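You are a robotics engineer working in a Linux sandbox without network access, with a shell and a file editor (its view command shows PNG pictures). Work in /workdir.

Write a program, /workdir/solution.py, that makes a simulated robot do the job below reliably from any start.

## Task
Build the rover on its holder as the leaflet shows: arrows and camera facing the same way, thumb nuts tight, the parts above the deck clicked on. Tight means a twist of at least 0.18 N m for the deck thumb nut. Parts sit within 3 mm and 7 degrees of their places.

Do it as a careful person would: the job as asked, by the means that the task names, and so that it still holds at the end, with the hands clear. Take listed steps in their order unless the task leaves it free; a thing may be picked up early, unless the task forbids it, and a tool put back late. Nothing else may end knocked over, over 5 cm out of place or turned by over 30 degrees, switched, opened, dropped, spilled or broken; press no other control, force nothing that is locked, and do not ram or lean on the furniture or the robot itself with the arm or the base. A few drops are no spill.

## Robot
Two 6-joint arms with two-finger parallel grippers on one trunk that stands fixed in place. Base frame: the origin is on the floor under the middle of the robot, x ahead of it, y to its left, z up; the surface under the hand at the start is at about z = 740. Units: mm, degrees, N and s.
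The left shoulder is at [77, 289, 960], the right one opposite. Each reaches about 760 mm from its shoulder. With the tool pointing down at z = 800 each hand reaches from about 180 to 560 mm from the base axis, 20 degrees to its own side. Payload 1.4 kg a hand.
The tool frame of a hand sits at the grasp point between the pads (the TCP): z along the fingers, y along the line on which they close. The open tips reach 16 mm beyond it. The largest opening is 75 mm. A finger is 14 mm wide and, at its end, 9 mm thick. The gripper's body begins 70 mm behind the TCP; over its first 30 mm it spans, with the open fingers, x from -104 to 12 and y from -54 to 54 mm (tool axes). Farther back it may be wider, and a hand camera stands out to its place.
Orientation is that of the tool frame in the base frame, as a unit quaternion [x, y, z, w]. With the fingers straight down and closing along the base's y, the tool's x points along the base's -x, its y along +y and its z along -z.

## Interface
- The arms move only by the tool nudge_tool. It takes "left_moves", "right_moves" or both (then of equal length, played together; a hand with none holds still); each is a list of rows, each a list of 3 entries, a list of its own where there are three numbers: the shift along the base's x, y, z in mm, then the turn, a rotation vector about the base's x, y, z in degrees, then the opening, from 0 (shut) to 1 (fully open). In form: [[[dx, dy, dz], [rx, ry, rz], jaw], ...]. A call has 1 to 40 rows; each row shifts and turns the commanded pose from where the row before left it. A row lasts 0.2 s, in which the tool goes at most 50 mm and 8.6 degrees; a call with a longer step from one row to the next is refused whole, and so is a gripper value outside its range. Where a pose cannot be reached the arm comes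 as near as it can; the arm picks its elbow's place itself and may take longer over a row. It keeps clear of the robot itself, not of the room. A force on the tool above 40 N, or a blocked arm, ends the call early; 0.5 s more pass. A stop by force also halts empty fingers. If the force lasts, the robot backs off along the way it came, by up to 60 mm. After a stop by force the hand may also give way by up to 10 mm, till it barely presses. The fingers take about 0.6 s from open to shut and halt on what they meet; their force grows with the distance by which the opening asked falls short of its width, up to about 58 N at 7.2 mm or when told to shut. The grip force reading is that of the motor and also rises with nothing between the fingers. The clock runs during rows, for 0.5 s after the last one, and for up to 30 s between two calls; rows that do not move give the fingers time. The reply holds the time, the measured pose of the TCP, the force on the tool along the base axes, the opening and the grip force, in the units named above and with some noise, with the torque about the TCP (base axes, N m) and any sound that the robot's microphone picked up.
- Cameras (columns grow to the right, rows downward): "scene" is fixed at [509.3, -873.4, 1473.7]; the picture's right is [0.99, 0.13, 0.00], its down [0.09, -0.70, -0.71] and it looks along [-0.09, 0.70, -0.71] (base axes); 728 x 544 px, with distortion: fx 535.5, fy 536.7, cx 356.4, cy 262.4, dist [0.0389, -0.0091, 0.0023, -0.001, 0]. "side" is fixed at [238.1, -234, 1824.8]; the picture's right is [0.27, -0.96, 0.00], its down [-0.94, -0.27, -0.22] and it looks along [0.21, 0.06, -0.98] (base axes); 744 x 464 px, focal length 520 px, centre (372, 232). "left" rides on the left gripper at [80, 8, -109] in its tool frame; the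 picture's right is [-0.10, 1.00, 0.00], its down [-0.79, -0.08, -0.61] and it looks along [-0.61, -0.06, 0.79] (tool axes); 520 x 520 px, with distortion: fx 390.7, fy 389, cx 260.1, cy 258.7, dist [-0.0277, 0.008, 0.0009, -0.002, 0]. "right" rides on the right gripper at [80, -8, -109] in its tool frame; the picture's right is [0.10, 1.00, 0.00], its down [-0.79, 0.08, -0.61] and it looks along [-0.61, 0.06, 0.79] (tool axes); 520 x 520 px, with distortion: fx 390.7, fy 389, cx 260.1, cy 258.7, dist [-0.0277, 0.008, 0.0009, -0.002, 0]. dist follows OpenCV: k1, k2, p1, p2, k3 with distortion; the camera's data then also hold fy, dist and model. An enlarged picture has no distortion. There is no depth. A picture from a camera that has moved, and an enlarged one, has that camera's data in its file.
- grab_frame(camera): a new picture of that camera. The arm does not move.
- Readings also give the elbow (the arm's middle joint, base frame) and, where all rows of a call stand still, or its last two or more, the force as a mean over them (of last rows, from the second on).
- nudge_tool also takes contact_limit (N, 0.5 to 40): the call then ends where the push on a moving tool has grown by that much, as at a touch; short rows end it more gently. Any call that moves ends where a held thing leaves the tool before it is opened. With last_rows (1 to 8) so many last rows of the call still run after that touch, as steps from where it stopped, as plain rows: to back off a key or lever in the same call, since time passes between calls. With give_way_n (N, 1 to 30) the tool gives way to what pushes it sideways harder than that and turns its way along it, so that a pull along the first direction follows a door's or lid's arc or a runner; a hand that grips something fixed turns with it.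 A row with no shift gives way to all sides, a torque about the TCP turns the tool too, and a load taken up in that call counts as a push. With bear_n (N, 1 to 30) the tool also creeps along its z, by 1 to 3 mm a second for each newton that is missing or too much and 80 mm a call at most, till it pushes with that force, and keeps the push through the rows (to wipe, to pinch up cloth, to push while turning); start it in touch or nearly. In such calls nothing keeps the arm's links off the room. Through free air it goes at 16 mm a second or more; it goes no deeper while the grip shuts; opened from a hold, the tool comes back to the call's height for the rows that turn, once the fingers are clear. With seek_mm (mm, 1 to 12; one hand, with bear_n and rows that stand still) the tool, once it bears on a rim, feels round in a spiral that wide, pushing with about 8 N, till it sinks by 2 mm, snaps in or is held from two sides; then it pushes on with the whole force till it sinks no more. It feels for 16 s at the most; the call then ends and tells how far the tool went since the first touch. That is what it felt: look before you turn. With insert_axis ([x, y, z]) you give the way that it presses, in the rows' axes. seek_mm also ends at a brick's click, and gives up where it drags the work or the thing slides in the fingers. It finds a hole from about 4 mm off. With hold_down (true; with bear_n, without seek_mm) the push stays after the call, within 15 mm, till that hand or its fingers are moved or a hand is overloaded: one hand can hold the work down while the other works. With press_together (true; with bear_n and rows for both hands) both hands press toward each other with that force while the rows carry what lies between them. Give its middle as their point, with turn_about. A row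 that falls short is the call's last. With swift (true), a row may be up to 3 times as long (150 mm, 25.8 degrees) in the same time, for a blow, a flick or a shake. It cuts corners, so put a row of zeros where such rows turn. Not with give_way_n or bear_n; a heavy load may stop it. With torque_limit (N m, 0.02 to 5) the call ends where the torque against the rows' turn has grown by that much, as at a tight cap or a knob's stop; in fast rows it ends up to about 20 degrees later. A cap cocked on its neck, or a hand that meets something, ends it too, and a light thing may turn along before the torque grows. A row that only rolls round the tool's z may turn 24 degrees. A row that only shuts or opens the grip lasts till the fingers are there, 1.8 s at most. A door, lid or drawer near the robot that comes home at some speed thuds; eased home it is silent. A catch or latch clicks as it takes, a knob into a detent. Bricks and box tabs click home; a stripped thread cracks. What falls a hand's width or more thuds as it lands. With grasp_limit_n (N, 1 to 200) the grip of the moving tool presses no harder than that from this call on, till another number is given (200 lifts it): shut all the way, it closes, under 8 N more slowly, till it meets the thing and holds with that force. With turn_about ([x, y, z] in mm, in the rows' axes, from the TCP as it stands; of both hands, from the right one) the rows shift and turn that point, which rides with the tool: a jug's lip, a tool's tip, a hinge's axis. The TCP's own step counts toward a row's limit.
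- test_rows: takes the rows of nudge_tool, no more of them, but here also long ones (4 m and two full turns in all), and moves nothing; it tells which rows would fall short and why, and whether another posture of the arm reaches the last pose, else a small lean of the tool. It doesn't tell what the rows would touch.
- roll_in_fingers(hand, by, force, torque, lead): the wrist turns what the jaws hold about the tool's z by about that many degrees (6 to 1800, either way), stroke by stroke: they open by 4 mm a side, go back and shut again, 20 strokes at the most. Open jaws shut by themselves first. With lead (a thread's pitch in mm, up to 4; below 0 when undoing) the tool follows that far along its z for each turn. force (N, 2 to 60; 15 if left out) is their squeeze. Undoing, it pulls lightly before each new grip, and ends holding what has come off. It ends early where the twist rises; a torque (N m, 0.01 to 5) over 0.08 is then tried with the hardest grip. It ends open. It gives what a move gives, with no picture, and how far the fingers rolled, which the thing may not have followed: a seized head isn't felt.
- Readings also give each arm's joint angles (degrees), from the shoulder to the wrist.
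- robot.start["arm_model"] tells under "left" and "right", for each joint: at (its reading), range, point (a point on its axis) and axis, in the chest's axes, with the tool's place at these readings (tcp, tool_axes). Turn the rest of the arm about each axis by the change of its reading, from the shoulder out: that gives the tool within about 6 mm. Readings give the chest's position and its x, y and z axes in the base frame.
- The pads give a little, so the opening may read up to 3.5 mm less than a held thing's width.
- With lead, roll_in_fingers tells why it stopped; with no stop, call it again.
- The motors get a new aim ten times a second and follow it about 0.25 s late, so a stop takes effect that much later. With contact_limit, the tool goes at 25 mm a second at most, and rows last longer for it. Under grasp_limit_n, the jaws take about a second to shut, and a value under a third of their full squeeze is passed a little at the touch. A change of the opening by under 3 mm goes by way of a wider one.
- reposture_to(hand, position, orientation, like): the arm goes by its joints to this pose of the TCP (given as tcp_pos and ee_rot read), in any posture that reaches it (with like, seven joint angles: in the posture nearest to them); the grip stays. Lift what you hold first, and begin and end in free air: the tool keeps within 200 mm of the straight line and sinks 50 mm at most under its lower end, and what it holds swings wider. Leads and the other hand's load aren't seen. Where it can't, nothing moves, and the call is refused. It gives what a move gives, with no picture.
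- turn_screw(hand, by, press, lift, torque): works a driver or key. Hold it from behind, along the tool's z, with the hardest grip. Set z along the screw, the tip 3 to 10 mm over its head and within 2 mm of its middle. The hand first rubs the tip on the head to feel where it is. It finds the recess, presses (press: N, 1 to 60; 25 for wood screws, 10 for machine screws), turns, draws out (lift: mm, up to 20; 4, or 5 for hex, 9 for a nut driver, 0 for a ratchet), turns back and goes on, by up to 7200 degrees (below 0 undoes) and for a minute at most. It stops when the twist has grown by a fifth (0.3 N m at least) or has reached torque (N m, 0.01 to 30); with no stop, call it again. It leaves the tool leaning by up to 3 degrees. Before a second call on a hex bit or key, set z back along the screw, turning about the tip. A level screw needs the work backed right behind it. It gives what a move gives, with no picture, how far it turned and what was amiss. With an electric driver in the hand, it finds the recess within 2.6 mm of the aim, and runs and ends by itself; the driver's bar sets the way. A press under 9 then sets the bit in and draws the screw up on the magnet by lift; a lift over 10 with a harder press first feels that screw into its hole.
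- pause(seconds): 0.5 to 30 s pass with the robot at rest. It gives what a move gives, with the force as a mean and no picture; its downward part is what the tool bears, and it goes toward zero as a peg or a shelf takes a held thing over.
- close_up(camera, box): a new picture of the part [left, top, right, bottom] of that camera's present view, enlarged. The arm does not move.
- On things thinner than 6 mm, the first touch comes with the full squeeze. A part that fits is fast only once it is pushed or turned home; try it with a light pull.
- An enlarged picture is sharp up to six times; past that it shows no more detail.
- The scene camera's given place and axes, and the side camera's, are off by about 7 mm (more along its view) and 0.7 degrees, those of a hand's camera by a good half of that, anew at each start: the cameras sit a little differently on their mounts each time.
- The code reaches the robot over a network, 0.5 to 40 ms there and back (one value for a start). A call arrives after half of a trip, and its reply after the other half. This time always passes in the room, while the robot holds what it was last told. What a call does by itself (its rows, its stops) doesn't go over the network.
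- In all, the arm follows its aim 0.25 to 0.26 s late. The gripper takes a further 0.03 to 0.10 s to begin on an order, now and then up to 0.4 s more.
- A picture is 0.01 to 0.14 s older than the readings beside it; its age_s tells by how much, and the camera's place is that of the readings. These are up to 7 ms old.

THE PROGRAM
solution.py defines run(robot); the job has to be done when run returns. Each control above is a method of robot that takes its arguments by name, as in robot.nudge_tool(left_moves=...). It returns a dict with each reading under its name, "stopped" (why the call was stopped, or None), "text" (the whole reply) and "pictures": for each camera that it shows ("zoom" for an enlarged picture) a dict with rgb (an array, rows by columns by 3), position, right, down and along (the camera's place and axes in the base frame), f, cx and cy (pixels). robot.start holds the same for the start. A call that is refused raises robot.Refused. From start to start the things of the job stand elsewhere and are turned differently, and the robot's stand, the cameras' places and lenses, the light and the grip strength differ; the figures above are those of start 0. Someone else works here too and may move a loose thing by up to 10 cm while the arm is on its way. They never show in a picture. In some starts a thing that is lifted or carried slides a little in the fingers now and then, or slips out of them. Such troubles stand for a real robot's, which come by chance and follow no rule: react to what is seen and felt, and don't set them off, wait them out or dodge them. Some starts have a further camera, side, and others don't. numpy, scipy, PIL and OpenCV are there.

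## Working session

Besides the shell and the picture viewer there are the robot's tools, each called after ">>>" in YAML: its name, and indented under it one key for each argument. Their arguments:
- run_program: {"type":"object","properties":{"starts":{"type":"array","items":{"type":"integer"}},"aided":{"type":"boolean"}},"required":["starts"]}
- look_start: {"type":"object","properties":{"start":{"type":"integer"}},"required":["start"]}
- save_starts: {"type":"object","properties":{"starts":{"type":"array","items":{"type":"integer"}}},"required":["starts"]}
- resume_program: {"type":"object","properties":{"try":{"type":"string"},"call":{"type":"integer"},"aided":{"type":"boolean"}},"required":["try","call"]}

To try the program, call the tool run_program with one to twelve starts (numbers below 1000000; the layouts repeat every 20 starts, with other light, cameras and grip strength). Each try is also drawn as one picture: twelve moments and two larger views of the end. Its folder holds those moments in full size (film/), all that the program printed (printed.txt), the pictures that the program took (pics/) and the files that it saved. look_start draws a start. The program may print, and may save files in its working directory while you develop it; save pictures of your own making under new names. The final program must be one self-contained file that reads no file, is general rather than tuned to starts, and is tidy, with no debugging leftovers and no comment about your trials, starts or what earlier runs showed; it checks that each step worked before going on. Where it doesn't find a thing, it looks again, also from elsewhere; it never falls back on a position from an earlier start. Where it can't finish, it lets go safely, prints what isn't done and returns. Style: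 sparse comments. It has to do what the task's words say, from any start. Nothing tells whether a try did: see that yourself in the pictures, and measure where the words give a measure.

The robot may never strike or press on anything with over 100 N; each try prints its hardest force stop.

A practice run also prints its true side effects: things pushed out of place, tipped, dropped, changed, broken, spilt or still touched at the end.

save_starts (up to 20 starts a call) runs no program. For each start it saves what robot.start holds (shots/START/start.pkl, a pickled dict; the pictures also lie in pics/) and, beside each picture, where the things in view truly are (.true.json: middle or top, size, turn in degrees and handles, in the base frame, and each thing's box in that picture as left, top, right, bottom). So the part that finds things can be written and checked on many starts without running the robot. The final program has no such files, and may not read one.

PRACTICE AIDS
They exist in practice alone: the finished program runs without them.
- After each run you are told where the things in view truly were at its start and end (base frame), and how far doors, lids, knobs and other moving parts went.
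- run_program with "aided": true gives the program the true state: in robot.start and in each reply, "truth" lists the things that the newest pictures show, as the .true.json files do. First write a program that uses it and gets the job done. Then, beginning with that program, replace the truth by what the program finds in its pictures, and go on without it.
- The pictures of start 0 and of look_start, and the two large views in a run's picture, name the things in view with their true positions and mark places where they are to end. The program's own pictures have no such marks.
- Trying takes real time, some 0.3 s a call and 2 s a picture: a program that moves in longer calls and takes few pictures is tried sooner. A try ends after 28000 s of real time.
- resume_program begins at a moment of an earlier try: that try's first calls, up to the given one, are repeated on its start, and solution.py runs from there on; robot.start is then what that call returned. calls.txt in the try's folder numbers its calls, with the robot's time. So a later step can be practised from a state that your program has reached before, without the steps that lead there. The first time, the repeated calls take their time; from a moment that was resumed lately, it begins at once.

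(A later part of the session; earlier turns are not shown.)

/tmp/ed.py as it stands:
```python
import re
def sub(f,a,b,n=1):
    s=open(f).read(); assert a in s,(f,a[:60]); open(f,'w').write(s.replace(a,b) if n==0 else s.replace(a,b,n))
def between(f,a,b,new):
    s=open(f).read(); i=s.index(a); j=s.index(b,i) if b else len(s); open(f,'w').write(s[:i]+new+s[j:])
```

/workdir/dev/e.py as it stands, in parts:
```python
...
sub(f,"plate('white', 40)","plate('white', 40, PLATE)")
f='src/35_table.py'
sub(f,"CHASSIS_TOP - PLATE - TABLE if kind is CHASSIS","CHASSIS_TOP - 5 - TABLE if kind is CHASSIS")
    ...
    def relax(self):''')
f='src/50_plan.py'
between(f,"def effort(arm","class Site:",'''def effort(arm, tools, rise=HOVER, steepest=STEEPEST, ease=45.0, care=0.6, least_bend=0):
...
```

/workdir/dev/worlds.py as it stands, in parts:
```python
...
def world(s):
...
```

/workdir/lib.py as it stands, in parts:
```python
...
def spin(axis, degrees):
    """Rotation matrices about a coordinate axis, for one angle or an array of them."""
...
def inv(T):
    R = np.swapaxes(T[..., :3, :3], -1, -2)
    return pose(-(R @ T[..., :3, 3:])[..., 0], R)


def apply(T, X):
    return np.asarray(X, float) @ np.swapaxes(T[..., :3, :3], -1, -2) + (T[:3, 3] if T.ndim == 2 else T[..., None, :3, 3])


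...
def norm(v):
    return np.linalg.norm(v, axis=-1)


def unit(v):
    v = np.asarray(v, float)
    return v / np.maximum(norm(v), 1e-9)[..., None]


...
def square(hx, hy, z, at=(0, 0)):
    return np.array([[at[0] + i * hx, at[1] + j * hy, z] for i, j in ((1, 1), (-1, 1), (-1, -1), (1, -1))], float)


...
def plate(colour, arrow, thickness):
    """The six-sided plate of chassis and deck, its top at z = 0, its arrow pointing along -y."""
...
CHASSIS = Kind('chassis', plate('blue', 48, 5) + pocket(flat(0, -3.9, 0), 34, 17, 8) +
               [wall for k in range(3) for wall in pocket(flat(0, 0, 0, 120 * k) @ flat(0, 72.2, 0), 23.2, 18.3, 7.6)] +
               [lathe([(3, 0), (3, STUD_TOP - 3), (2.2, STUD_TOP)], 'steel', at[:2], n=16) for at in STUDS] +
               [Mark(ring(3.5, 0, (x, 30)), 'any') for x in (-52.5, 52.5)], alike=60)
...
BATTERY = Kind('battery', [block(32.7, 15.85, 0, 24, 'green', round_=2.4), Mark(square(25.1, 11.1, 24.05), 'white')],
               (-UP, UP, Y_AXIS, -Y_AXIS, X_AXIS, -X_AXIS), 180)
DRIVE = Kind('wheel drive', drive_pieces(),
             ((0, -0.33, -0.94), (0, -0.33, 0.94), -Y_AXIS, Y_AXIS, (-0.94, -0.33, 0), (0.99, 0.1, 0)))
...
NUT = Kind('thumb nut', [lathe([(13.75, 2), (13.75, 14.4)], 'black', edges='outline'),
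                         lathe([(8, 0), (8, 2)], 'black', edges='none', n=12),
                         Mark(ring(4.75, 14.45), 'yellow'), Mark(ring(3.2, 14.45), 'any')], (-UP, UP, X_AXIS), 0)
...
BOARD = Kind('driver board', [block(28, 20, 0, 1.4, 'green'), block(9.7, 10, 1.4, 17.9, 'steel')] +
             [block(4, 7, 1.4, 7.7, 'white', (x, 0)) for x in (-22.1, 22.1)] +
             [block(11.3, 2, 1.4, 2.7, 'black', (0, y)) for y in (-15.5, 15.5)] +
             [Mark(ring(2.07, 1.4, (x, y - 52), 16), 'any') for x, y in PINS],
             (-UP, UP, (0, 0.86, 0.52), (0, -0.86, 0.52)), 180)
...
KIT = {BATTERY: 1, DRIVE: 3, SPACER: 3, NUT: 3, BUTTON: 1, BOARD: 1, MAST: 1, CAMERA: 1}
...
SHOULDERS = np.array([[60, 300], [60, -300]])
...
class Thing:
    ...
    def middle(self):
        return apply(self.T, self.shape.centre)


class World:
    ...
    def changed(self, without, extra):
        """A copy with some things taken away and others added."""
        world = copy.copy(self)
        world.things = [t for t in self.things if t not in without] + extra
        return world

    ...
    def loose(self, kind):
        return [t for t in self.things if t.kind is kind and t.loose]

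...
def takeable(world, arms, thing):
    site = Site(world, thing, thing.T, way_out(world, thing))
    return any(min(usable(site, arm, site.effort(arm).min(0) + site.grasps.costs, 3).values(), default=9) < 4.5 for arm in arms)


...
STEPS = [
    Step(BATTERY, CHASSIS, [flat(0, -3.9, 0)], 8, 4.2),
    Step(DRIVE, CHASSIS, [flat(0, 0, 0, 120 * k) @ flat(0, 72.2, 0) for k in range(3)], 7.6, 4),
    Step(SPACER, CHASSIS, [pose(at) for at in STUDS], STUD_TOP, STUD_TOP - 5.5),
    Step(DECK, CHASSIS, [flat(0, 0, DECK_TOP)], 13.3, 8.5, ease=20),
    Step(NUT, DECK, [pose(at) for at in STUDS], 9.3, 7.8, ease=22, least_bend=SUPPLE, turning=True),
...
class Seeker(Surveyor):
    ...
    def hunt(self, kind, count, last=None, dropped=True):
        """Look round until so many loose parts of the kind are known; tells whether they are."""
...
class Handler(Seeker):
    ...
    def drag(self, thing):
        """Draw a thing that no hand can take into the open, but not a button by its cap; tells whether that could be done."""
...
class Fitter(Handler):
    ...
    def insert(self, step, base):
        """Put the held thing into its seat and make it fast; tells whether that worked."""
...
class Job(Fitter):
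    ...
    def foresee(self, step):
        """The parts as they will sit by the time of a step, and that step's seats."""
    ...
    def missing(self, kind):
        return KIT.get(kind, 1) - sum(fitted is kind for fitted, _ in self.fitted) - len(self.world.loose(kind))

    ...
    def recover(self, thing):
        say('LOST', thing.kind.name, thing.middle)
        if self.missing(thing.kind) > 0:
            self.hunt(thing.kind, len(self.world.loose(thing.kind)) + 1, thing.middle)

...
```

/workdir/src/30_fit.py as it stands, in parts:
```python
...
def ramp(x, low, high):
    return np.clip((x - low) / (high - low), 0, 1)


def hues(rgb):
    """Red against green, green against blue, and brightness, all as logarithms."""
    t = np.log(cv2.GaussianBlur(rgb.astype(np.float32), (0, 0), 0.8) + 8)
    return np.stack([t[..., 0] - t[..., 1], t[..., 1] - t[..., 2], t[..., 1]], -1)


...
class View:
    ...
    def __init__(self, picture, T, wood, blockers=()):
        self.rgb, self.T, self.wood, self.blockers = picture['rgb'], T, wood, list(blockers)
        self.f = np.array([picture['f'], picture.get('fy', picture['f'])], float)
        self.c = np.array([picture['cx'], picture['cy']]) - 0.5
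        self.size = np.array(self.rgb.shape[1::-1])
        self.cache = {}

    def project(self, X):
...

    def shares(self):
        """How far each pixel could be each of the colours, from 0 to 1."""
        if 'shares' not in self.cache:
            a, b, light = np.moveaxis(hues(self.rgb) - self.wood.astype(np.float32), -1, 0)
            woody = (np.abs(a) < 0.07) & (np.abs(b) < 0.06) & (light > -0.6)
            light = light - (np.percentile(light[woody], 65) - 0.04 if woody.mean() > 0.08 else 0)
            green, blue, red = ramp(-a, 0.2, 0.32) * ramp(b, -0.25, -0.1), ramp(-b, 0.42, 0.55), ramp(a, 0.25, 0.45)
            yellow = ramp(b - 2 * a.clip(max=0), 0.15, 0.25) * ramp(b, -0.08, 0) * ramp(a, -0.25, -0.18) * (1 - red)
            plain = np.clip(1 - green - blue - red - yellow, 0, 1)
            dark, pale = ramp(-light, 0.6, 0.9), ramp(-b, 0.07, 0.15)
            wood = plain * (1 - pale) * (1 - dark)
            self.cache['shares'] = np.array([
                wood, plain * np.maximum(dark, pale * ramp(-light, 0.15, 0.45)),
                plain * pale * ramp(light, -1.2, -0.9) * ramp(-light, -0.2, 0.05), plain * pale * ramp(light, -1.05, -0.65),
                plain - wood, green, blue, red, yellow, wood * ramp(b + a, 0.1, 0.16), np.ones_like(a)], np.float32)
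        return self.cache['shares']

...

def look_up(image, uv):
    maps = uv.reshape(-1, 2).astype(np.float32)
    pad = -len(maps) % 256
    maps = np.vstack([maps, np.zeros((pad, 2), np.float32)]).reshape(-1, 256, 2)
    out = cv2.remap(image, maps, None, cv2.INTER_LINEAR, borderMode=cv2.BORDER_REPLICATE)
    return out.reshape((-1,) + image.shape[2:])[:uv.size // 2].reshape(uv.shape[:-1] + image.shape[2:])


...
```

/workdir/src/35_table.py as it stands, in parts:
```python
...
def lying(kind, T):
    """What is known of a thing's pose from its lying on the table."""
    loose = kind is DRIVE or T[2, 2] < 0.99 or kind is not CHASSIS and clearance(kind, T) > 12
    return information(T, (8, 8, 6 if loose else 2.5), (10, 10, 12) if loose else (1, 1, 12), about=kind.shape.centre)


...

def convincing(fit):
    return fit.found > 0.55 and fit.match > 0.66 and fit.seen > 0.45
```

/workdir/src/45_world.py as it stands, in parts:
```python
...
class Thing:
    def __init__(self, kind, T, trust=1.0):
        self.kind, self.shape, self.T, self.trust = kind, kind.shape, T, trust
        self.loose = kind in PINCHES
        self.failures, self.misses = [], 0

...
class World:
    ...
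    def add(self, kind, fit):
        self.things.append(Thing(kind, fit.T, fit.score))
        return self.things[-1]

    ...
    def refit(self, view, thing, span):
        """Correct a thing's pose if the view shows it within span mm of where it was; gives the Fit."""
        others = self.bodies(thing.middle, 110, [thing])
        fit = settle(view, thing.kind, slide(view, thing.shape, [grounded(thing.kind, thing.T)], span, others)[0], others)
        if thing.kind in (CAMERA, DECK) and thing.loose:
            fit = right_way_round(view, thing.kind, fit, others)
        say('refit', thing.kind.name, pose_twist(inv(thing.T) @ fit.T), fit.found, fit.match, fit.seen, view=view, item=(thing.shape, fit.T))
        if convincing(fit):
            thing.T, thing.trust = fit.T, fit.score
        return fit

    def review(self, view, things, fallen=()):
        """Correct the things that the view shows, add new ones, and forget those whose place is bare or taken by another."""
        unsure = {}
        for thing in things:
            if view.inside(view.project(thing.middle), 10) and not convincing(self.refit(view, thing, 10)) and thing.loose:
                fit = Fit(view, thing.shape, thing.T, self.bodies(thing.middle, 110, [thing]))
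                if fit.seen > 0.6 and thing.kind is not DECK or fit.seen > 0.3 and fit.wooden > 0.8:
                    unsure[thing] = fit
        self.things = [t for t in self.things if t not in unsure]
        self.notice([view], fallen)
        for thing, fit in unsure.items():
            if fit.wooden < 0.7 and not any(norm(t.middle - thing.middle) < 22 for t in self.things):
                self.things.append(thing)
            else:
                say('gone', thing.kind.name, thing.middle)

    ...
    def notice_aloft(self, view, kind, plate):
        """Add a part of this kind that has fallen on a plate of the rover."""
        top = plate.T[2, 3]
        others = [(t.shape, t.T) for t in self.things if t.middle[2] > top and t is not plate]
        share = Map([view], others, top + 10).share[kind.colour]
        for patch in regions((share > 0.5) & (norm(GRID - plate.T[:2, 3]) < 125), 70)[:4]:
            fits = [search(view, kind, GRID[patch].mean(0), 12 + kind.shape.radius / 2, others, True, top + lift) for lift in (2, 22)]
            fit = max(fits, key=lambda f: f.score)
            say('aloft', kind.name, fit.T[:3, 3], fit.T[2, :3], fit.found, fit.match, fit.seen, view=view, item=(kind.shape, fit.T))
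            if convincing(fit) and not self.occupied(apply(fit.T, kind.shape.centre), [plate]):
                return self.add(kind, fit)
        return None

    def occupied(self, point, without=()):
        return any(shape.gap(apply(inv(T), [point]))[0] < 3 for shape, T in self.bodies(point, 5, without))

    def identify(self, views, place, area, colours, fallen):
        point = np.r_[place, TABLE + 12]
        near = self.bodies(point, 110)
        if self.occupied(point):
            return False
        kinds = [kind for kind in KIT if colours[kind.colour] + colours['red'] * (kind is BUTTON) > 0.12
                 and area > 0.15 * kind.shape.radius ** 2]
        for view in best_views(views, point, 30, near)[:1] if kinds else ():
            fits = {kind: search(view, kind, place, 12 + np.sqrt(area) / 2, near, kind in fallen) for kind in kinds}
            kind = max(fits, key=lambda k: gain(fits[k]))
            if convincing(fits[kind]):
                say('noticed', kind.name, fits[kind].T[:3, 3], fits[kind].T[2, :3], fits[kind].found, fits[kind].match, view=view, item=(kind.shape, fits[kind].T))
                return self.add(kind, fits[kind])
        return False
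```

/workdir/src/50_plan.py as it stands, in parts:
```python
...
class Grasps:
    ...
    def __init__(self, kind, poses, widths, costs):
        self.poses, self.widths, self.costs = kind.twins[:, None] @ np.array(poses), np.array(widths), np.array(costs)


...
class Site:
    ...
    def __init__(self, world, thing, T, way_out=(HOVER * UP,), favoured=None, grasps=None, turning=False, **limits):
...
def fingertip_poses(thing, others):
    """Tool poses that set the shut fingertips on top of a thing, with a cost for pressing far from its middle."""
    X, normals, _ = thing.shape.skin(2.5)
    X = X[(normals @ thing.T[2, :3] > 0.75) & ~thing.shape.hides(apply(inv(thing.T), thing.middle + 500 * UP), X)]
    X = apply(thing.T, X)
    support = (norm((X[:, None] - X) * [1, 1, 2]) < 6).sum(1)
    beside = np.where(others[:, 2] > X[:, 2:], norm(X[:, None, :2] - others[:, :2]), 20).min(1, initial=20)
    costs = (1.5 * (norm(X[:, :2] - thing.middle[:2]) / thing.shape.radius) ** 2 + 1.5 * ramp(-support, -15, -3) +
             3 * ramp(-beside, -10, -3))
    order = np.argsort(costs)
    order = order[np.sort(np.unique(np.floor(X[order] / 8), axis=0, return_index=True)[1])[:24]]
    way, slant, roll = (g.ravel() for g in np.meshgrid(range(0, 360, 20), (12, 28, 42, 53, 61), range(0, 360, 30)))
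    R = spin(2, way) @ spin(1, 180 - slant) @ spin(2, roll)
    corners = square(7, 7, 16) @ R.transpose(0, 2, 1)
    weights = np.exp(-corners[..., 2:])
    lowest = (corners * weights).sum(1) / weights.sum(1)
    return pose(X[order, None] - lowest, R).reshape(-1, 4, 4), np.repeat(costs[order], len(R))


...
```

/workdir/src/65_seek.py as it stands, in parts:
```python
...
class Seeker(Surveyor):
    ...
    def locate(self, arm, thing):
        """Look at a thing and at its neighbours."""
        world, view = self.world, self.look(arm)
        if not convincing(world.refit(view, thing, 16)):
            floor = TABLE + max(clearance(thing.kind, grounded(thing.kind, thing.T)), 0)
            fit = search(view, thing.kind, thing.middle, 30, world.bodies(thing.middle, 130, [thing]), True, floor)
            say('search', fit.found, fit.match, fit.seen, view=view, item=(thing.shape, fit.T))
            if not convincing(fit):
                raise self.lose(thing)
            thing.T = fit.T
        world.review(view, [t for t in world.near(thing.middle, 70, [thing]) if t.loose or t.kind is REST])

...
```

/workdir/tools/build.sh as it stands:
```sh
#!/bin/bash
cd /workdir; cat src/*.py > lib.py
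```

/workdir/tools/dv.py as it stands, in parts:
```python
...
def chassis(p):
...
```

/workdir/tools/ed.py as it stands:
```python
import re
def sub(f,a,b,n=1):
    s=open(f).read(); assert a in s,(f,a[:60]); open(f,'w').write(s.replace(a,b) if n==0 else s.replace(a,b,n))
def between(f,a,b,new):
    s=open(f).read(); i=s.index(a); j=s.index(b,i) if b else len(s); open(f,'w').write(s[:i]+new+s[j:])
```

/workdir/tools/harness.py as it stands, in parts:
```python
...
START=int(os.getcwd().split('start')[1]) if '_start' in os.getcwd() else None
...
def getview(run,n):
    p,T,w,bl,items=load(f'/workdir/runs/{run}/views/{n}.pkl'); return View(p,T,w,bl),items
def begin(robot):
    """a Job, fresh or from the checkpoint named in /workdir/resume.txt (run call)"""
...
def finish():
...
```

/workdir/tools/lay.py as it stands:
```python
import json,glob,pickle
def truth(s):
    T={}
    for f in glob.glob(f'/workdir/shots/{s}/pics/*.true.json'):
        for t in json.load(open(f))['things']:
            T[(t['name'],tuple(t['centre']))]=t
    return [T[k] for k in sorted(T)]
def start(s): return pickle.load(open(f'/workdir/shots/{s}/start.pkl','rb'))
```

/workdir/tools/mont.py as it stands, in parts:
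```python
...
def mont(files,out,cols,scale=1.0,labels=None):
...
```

```bash
cd /workdir; ls /tmp/w*.pkl; cat > /tmp/e1.py <<'EOF'
from ed import *
f='src/30_fit.py'
sub(f,"        self.cache = {}\n","")
between(f,"    def shares(self):","def look_up",'''    @functools.lru_cache(maxsize=5)
    def shares(self):
        """How far each pixel could be each of the colours, from 0 to 1."""
        a, b, light = np.moveaxis(hues(self.rgb) - self.wood.astype(np.float32), -1, 0)
        woody = (np.abs(a) < 0.07) & (np.abs(b) < 0.06) & (light > -0.6)
        light = light - (np.percentile(light[woody], 65) - 0.04 if woody.mean() > 0.08 else 0)
        green, blue, red = ramp(-a, 0.2, 0.32) * ramp(b, -0.25, -0.1), ramp(-b, 0.42, 0.55), ramp(a, 0.25, 0.45)
        yellow = ramp(b - 2 * a.clip(max=0), 0.15, 0.25) * ramp(b, -0.08, 0) * ramp(a, -0.25, -0.18) * (1 - red)
        plain = np.clip(1 - green - blue - red - yellow, 0, 1)
        dark, pale = ramp(-light, 0.6, 0.9), ramp(-b, 0.07, 0.15)
        wood = plain * (1 - pale) * (1 - dark)
        return np.array([
            wood, plain * np.maximum(dark, pale * ramp(-light, 0.15, 0.45)),
            plain * pale * ramp(light, -1.2, -0.9) * ramp(-light, -0.2, 0.05), plain * pale * ramp(light, -1.05, -0.65),
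            plain - wood, green, blue, red, yellow, wood * ramp(b + a, 0.1, 0.16), np.ones_like(a)], np.float32)

    @functools.lru_cache(maxsize=6)
    def tones(self, blur):
        """The picture in a space where steps of hue count more than steps of shade."""
        t = np.log(cv2.GaussianBlur(self.rgb.astype(np.float32), (0, 0), blur) + 40)
        return t @ np.array([[0.4, 1.1, -0.8], [0.4, -1.1, -0.8], [0.2, 0, 1.6]], np.float32)

    @functools.lru_cache(maxsize=3)
    def contrast(self, blur):
        """Edge strength from 0 to 1 in eight directions, widened by about blur pixels."""
        fine = max(0.8, blur / 3)
        t = self.tones(fine)
        gx, gy = (cv2.Sobel(t, cv2.CV_32F, *d, scale=fine / 3) for d in ((1, 0), (0, 1)))
        xx, xy, yy = (cv2.transform(product, np.ones((1, 3))) for product in (gx * gx, gx * gy, gy * gy))
        maps = []
        for c, s in spin(2, np.arange(8) * 22.5)[:, :2, 0].tolist():
            along = xx * (c * c) + xy * (2 * c * s) + yy * (s * s)
            share = along / (xx + yy + 1e-6)
            m = along / (along + 0.02) * share * share * share
            m = cv2.dilate(m, cv2.getStructuringElement(cv2.MORPH_ELLIPSE, (int(blur) | 1,) * 2))
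            maps.append(cv2.GaussianBlur(m, (0, 0), blur / 2))
        return np.array(maps)


''')
EOF
./py /tmp/e1.py; cat > /tmp/t1.py <<'EOF'
from harness import *
import resource
print('rss0',resource.getrusage(0).ru_maxrss//1024)
sys.path.insert(0,'dev'); from worlds import world
v,_=getview('034_start117',os.listdir('runs/034_start117/views')[0][:-4]); print(v.rgb.shape)
lib.say=lambda *a,**k:None
for s in range(20):
    b=world(s); w=b.world; out=[]
    for st in STEPS:
        kinds=[e.kind for e in STEPS[:STEPS.index(st)]]
        later=w.changed([t for t in w.things if t.loose and t.kind in kinds], b.foresee(st)[0])
        for t in w.loose(st.kind):
            a,l=takeable(w,b.arms,t),takeable(later,b.arms,t)
            if not l or norm(t.middle[:2]-SHOULDERS).min()>680:
                loc=apply(inv(b.chassis.T),t.middle)
                out.append(f"{t.kind.name[-6:]} {t.middle[:2].round()} sh{norm(t.middle[:2]-SHOULDERS).round()} ch{norm(loc[:2]):.0f} now={int(a)} later={int(l)}")
    print(s,'; '.join(out),flush=True)
print('rss',resource.getrusage(0).ru_maxrss//1024)
EOF
./py /tmp/t1.py
```

```text
/tmp/w0.pkl
/tmp/w1.pkl
/tmp/w10.pkl
/tmp/w14.pkl
/tmp/w18.pkl
/tmp/w3.pkl
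/tmp/w4.pkl
/tmp/w6.pkl
/tmp/w7.pkl
rss0 108
(520, 520, 3)
0  drive [751. 135.] sh[710. 817.] ch408 now=1 later=1;  board [ 370. -218.] sh[604. 320.] ch113 now=1 later=0
1 
2  board [593. -41.] sh[633. 592.] ch175 now=1 later=0
3 button [ 744. -559.] sh[1098.  731.] ch474 now=0 later=0
4  drive [718.  72.] sh[696. 756.] ch279 now=1 later=1
5 
6  drive [657. -36.] sh[685. 653.] ch234 now=0 later=0;  board [ 615. -168.] sh[726. 570.] ch149 now=0 later=0
7  drive [768. 124.] sh[730. 825.] ch404 now=0 later=0
8  drive [693.   0.] sh[700. 700.] ch345 now=1 later=1
9  board [542.  -4.] sh[570. 566.] ch159 now=1 later=0
10 mb nut [774. 150.] sh[729. 844.] ch425 now=0 later=0; mast [ 758. -494.] sh[1057.  724.] ch479 now=1 later=1
11  board [ 342. -167.] sh[546. 311.] ch105 now=0 later=0
12  board [562. -94.] sh[638. 543.] ch125 now=0 later=0
13  board [ 599. -267.] sh[782. 540.] ch208 now=0 later=0
14 mb nut [287. -99.] sh[459. 303.] ch132 now=1 later=0
15 
16 
17 mb nut [421. -28.] sh[488. 452.] ch104 now=1 later=0
18 spacer [722. 110.] sh[689. 779.] ch434 now=1 later=1;  board [ 303. -216.] sh[571. 258.] ch101 now=0 later=0
19 button [ 702. -410.] sh[957. 651.] ch382 now=0 later=0;  board [599. -25.] sh[630. 606.] ch190 now=0 later=0
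rss 169
```

```bash
cd /workdir; sed -n 1,40p dev/stock.py; cat > /tmp/t2.py <<'EOF'
from harness import *
from dv import mont
sys.path.insert(0,'dev'); from worlds import world
COL=dict(wood=(200,170,120),black=(30,30,30),grey=(130,130,130),white=(235,235,235),steel=(170,180,190),green=(20,150,60),blue=(40,90,220),red=(220,30,30),yellow=(230,200,20))
def top(b,c,half=130,px=390):
    im=np.full((px,px,3),(215,190,150),np.uint8); s=px/(2*half)
    def P(X): return np.c_[px/2-(X[:,1]-c[1])*s, px/2-(X[:,0]-c[0])*s].round().astype(np.int32)
    sol=[(apply(t.T,x.points),x.colour,t) for t in b.world.things for x in t.shape.solids]
    for X,col,t in sorted(sol,key=lambda a:a[0][:,2].max()):
        h=cv2.convexHull(P(X)); o=im.copy(); cv2.fillConvexPoly(o,h,COL[col]); a=.55 if t.kind is CHASSIS else 1; im=cv2.addWeighted(o,a,im,1-a,0)
    for p in P(b.world.furniture): cv2.circle(im,tuple(map(int,p)),1,(200,0,200),-1)
    for sh in SHOULDERS:
        d=unit(sh-c[:2]); q=P(np.array([c[:2]+d*100,c[:2]+d*125])); cv2.arrowedLine(im,tuple(map(int,q[0])),tuple(map(int,q[1])),(255,0,0),2)
    return im
if __name__=='__main__':
  ims=[];lab=[]
  for s,c in [(6,(640,-100)),(7,(768,124)),(10,(774,150)),(11,(342,-167)),(12,(562,-94)),(13,(599,-267)),(17,(421,-28)),(18,(303,-216)),(19,(702,-410)),(19,(599,-25)),(3,(744,-559)),(0,(370,-218))]:
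    ims.append(top(world(s),np.array(c,float))); lab.append(str(s))
  mont(ims,'v/a.png',4,labels=lab)
EOF
./py /tmp/t2.py
```

```text
from harness import *
from dv import ov,mont,KIND,true_pose
from lay import truth
CH={3:(400,-230,-90),4:(438,14,-135),6:(450,-180,-90),8:(450,-230,-90),14:(400,-180,-90),15:(400,-180,-90),18:(400,-180,-90)}
def frame(s,b):
    c=CH.get(s%20,(450,-130,-90)); return b.chassis.T@inv(flat(c[0],c[1],768,c[2])@flat(0,4,0))
def draw(b,n=1):
    im=np.zeros(GRID.shape[:2]+(3,),'u1'); w=b.world; im[w.open_table>0]=(190,160,110); im[w.fixtures]=(90,90,90); im=cv2.resize(im,None,fx=1.5,fy=1.5,interpolation=0)
    P=lambda X:((X[...,:2]-GRID[0,0])/2)[...,::-1].round().astype('i4')
    col=dict(blue=(40,80,220),white=(255,255,255),black=(0,0,0),green=(0,160,0),yellow=(255,230,0),red=(255,0,0),grey=(130,130,130),steel=(200,200,220),wood=(255,130,0))
    for t in sorted(w.things,key=lambda t:t.middle[2]):
        for so in t.shape.solids: cv2.fillConvexPoly(im,cv2.convexHull(P(apply(t.T,so.points))),col[so.colour])
    for d in w.doubts: cv2.circle(im,P(d[0]).tolist(),6,(255,0,255),1)
    return im[::-1,::-1].copy()
if __name__=='__main__':
    ims=[]
    for s in map(int,sys.argv[1:]):
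        b,V,n=load(f'runs/017_start{s}/survey.pkl'); V=[View(p,T,w,[(hand_shape(75),tool)]) for p,T,w,tool in V]; t0=time.time()
        b.take_stock(V); dump(b,f'/tmp/w{s}.pkl'); F=frame(s,b); left=[t for t in truth(s) if t['name'] in KIND and 'chassis' not in t['name']]; out=[]; errs=[]
        for th in b.world.things:
            k=th.kind; c=apply(inv(F),th.middle)
            if k in(CHASSIS,REST): continue
            t=[t for t in left if KIND[t['name']] is k and norm(c-t['centre'])<18]
            if t:
                left.remove(t[0]); e=pose_twist(inv(true_pose(t[0]))@inv(F)@th.T); a=abs(wrap(e[5],k.period)) if k.period else 0; errs.append(norm(c-t[0]['centre']))
                if a>5 or norm(e[3:5])>6 and k.period or th.trust<.5: out.append(f'{k.name} err {e.round().tolist()} {th.trust:.2f}')
            else: out.append(f'FALSE {k.name} {c.round()} {th.trust:.2f}')
        print(s,round(time.time()-t0),np.round([np.median(errs),max(errs)],1),out,'MISSED',[(t['name'],t['centre']) for t in left],'doubts',len(b.world.doubts)); ims.append(draw(b))
    mont(ims,f'v/a{sys.argv[1]}.png',2)
```

View /workdir/v/a.png

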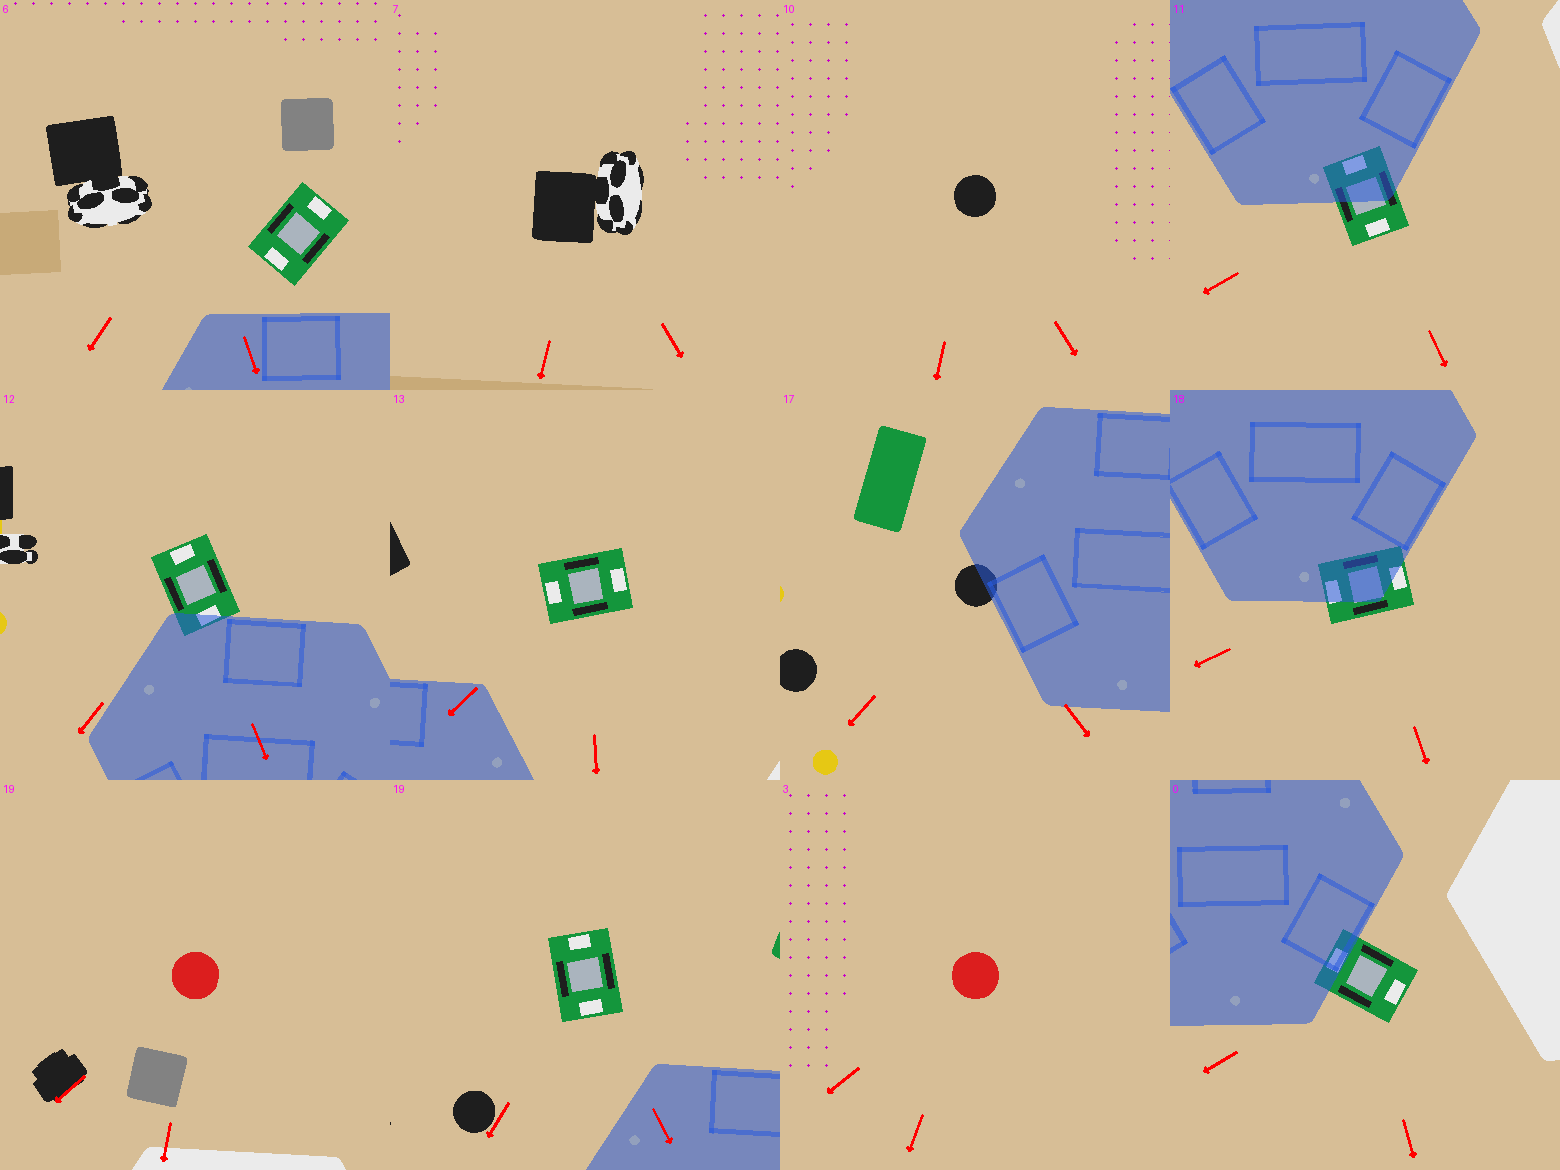

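```bash
cd /workdir; grep -n "noticed\|aloft" runs/034_start111/say.txt | cut -c1-150 | head -40; grep -n "aloft" runs/034_start117/say.txt | cut -c1-150 | head; cat runs/034_start117/printed.txt | tail -5
```

```text
4:64 noticed wheel drive [635.1 202.4 747.5] [-0.0 0.3 0.9] 0.76 0.82
5:64 noticed wheel drive [476.8 90.0 744.7] [-0.0 0.3 0.9] 0.75 0.90
6:64 noticed battery [326.5 229.0 743.5] [0.0 0.0 1.0] 0.97 0.94
7:64 noticed mast [701.9 -412.7 739.1] [-0.0 0.0 1.0] 0.92 0.95
8:64 noticed stop button [642.4 -223.9 732.4] [-0.0 -0.0 1.0] 0.84 0.91
9:64 noticed camera [626.2 -153.1 738.8] [0.0 0.0 1.0] 0.77 0.92
10:64 noticed driver board [345.8 -166.3 739.3] [-0.0 -0.0 1.0] 0.88 0.84
11:64 noticed thumb nut [507.5 295.4 736.6] [-0.0 0.0 1.0] 0.89 0.82
12:64 noticed thumb nut [377.1 172.4 737.7] [0.0 0.0 1.0] 0.88 0.84
13:64 noticed thumb nut [344.7 0.5 737.2] [-0.0 -0.0 1.0] 0.89 0.92
14:64 noticed spacer [512.2 219.3 737.7] [0.0 0.0 1.0] 0.89 1.00
15:64 noticed spacer [330.6 141.8 737.6] [0.0 -0.0 1.0] 0.85 1.00
16:64 noticed spacer [405.0 30.9 736.1] [0.0 0.0 1.0] 0.99 1.00
17:64 noticed stop button [633.1 -217.5 739.9] [-0.0 -0.0 1.0] 0.94 0.87
39:73 noticed wheel drive [379.1 319.9 747.2] [-0.0 0.3 0.9] 0.77 0.92
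46:79 aloft driver board [329.6 -174.0 807.9] [0.1 -0.9 -0.4] 0.47 0.38 0.77
65:99 noticed driver board [347.0 -165.3 739.3] [0.0 0.0 1.0] 0.61 0.73
72:105 aloft driver board [333.3 -175.1 789.2] [-0.1 -0.9 -0.5] 0.39 0.33 0.83
90:127 noticed driver board [346.8 -165.2 739.5] [0.0 0.0 1.0] 0.58 0.74
97:133 noticed driver board [346.3 -165.8 740.3] [-0.0 -0.0 1.0] 0.80 0.74
104:137 aloft driver board [330.2 -175.6 788.9] [-0.0 0.9 -0.4] 0.35 0.41 0.83
121:158 noticed driver board [346.8 -165.2 739.5] [0.0 0.0 1.0] 0.61 0.75
128:164 noticed driver board [345.8 -164.7 740.1] [-0.0 -0.0 1.0] 0.79 0.74
135:168 noticed driver board [345.7 -165.0 740.2] [-0.0 -0.0 1.0] 0.81 0.74
142:172 noticed driver board [346.4 -165.9 740.1] [-0.0 -0.0 1.0] 0.80 0.73
69:104 aloft thumb nut [423.7 -52.7 805.2] [-1.0 0.0 -0.0] 0.34 0.25 1.00
73:106 aloft thumb nut [397.6 -23.7 783.3] [-0.2 0.1 -1.0] 0.60 0.75 1.00
DONE camera []
calls 123 cpu 138
rss 649
```

```bash
cd /workdir; cat > /tmp/e2.py <<'EOF'
from ed import *
f='src/35_table.py'
sub(f,"6 if loose else 2.5)","6 if loose else 1.2)")
sub(f,'''def convincing(fit):
    return fit.found > 0.55 and fit.match > 0.66 and fit.seen > 0.45
''','''def convincing(fit):
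    return fit.found > 0.55 and fit.match > 0.66 and fit.seen > 0.45


def confirming(fit):
    """Less will do for a thing that is already known to be there."""
    return fit.found > 0.5 and fit.match > 0.6 and fit.seen > (0.12 if fit.found > 0.68 else 0.35)
''')
f='src/45_world.py'
sub(f,"""        if convincing(fit):
            thing.T, thing.trust = fit.T, fit.score""","""        if confirming(fit):
            thing.T = fit.T""")
sub(f,"not convincing(self.refit(view, thing, 10))","not confirming(self.refit(view, thing, 10))")
sub(f,"""    def __init__(self, kind, T, trust=1.0):
        self.kind, self.shape, self.T, self.trust = kind, kind.shape, T, trust""","""    def __init__(self, kind, T):
        self.kind, self.shape, self.T = kind, kind.shape, T""")
sub(f,"Thing(kind, fit.T, fit.score)","Thing(kind, fit.T)")
sub(f,"""            if convincing(fits[kind]):
""","""            if convincing(fits[kind]) and not self.occupied(apply(fits[kind].T, kind.shape.centre)):
""")
sub(f,"""            if convincing(fit) and not self.occupied(apply(fit.T, kind.shape.centre), [plate]):
                return""","""            middle = apply(fit.T, kind.shape.centre)
            if convincing(fit) and fit.found > 0.66 and norm(middle[:2] - plate.T[:2, 3]) < 125 and not self.occupied(middle, [plate]):
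                return""")
f='src/65_seek.py'
sub(f,"""        if not convincing(world.refit(view, thing, 16)):
""","""        fit = world.refit(view, thing, 16)
        if not confirming(fit) and (fit.seen > 0.25 or fit.wooden > 0.7):
""")
f='src/50_plan.py'
sub(f,"(12, 28, 42, 53, 61)","SLANTS")
sub(f,"corners = square(7, 7, 16)","corners = square(7, 4, 16)")
EOF
./py /tmp/e2.py; echo "lib.SLANTS=(12, 28, 42, 53, 61)" >> tools/harness.py; grep -n trust src/*.py; cat resume.txt; ls runs/034_start103 runs/033_start1 | head -30; cat runs/034_start103/say.txt | cut -c1-170 | grep -v refit | head -60
```

```text
017_start0 54
017_start1 54
017_start3 54
017_start4 54
017_start6 54
017_start7 54
017_start10 54
017_start14 54
017_start18 54
runs/033_start1:
calls.pkl
calls.txt
ck117.pkl
ck134.pkl
ck152.pkl
ck173.pkl
ck190.pkl
ck202.pkl
ck220.pkl
ck242.pkl
ck258.pkl
ck276.pkl
ck294.pkl
ck321.pkl
ck339.pkl
ck358.pkl
ck387.pkl
ck421.pkl
ck56.pkl
ck567.pkl
ck572.pkl
ck79.pkl
ck99.pkl
film.png
printed.txt
say.txt
solution.py
views

59 noticed wheel drive [595.7 -257.4 746.2] [0.0 0.3 0.9] 0.87 0.96
59 noticed wheel drive [461.9 17.4 748.4] [-0.0 0.3 0.9] 0.82 0.73
59 noticed wheel drive [551.5 189.9 753.4] [-0.5 0.0 0.9] 0.88 0.96
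59 noticed mast [538.1 -548.7 738.5] [-0.0 -0.0 1.0] 0.78 0.96
59 noticed battery [306.0 -71.8 738.8] [0.0 0.0 1.0] 0.97 0.97
59 noticed driver board [566.9 -354.2 739.3] [-0.0 0.0 1.0] 0.72 0.75
59 noticed camera [482.7 -710.6 740.0] [-0.0 0.0 1.0] 0.85 0.96
59 noticed spacer [689.9 75.4 738.0] [0.0 0.0 1.0] 0.92 1.00
59 noticed thumb nut [343.3 136.2 737.9] [0.0 0.0 1.0] 1.00 0.89
59 noticed spacer [355.6 53.3 737.4] [0.0 0.0 1.0] 0.96 1.00
59 noticed thumb nut [272.8 160.3 739.3] [0.0 -0.0 1.0] 0.91 0.88
59 noticed spacer [271.9 5.5 738.4] [0.0 0.0 1.0] 0.84 1.00
59 noticed stop button [737.4 -568.3 739.0] [-0.0 0.0 1.0] 0.73 0.84
63 hunt thumb nut
65 hunt thumb nut
69 hunt thumb nut
69 noticed thumb nut [515.6 275.8 738.9] [-0.0 0.0 1.0] 0.97 0.93
```

```bash
cd /workdir; cat > solution.py <<'EOF'
import sys; sys.path[:0]=['/workdir','/workdir/tools']
from harness import *
import resource
def run(robot):
    try:
        job=begin(robot); L=START%20; w=job.world
        far=lambda k:max(w.loose(k),key=lambda t:norm(t.middle[:2]-SHOULDERS).min())
        kinds={7:[DRIVE]*2,10:[NUT]*2,11:[BOARD]*2,18:[BOARD]*2,12:[BOARD]*2,6:[BOARD,DRIVE],1:[BATTERY,NUT,BOARD],5:[BATTERY,NUT,BOARD]}[L]
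        if L==1: lib.SLANTS=(12,)
        if L==5: lib.SLANTS=(57,)
        for k in kinds:
            if job.missing(k)>0: job.hunt(k,KIT[k],dropped=False)
            t=far(k); before=t.middle
            try: r=job.drag(t)
            except Lost as e: r='lost'; job.recover(t); t=min(w.loose(k),key=lambda x:norm(x.middle-before))
            print(k.name,r,before.round(),(t.middle-before).round())
    except Unfinished as e: print('UNFINISHED',e)
    except Exception: print(traceback.format_exc()[-700:])
    finish(); print('rss',resource.getrusage(0).ru_maxrss//1024)
EOF
tools/build.sh
```

```text
(no output)
```

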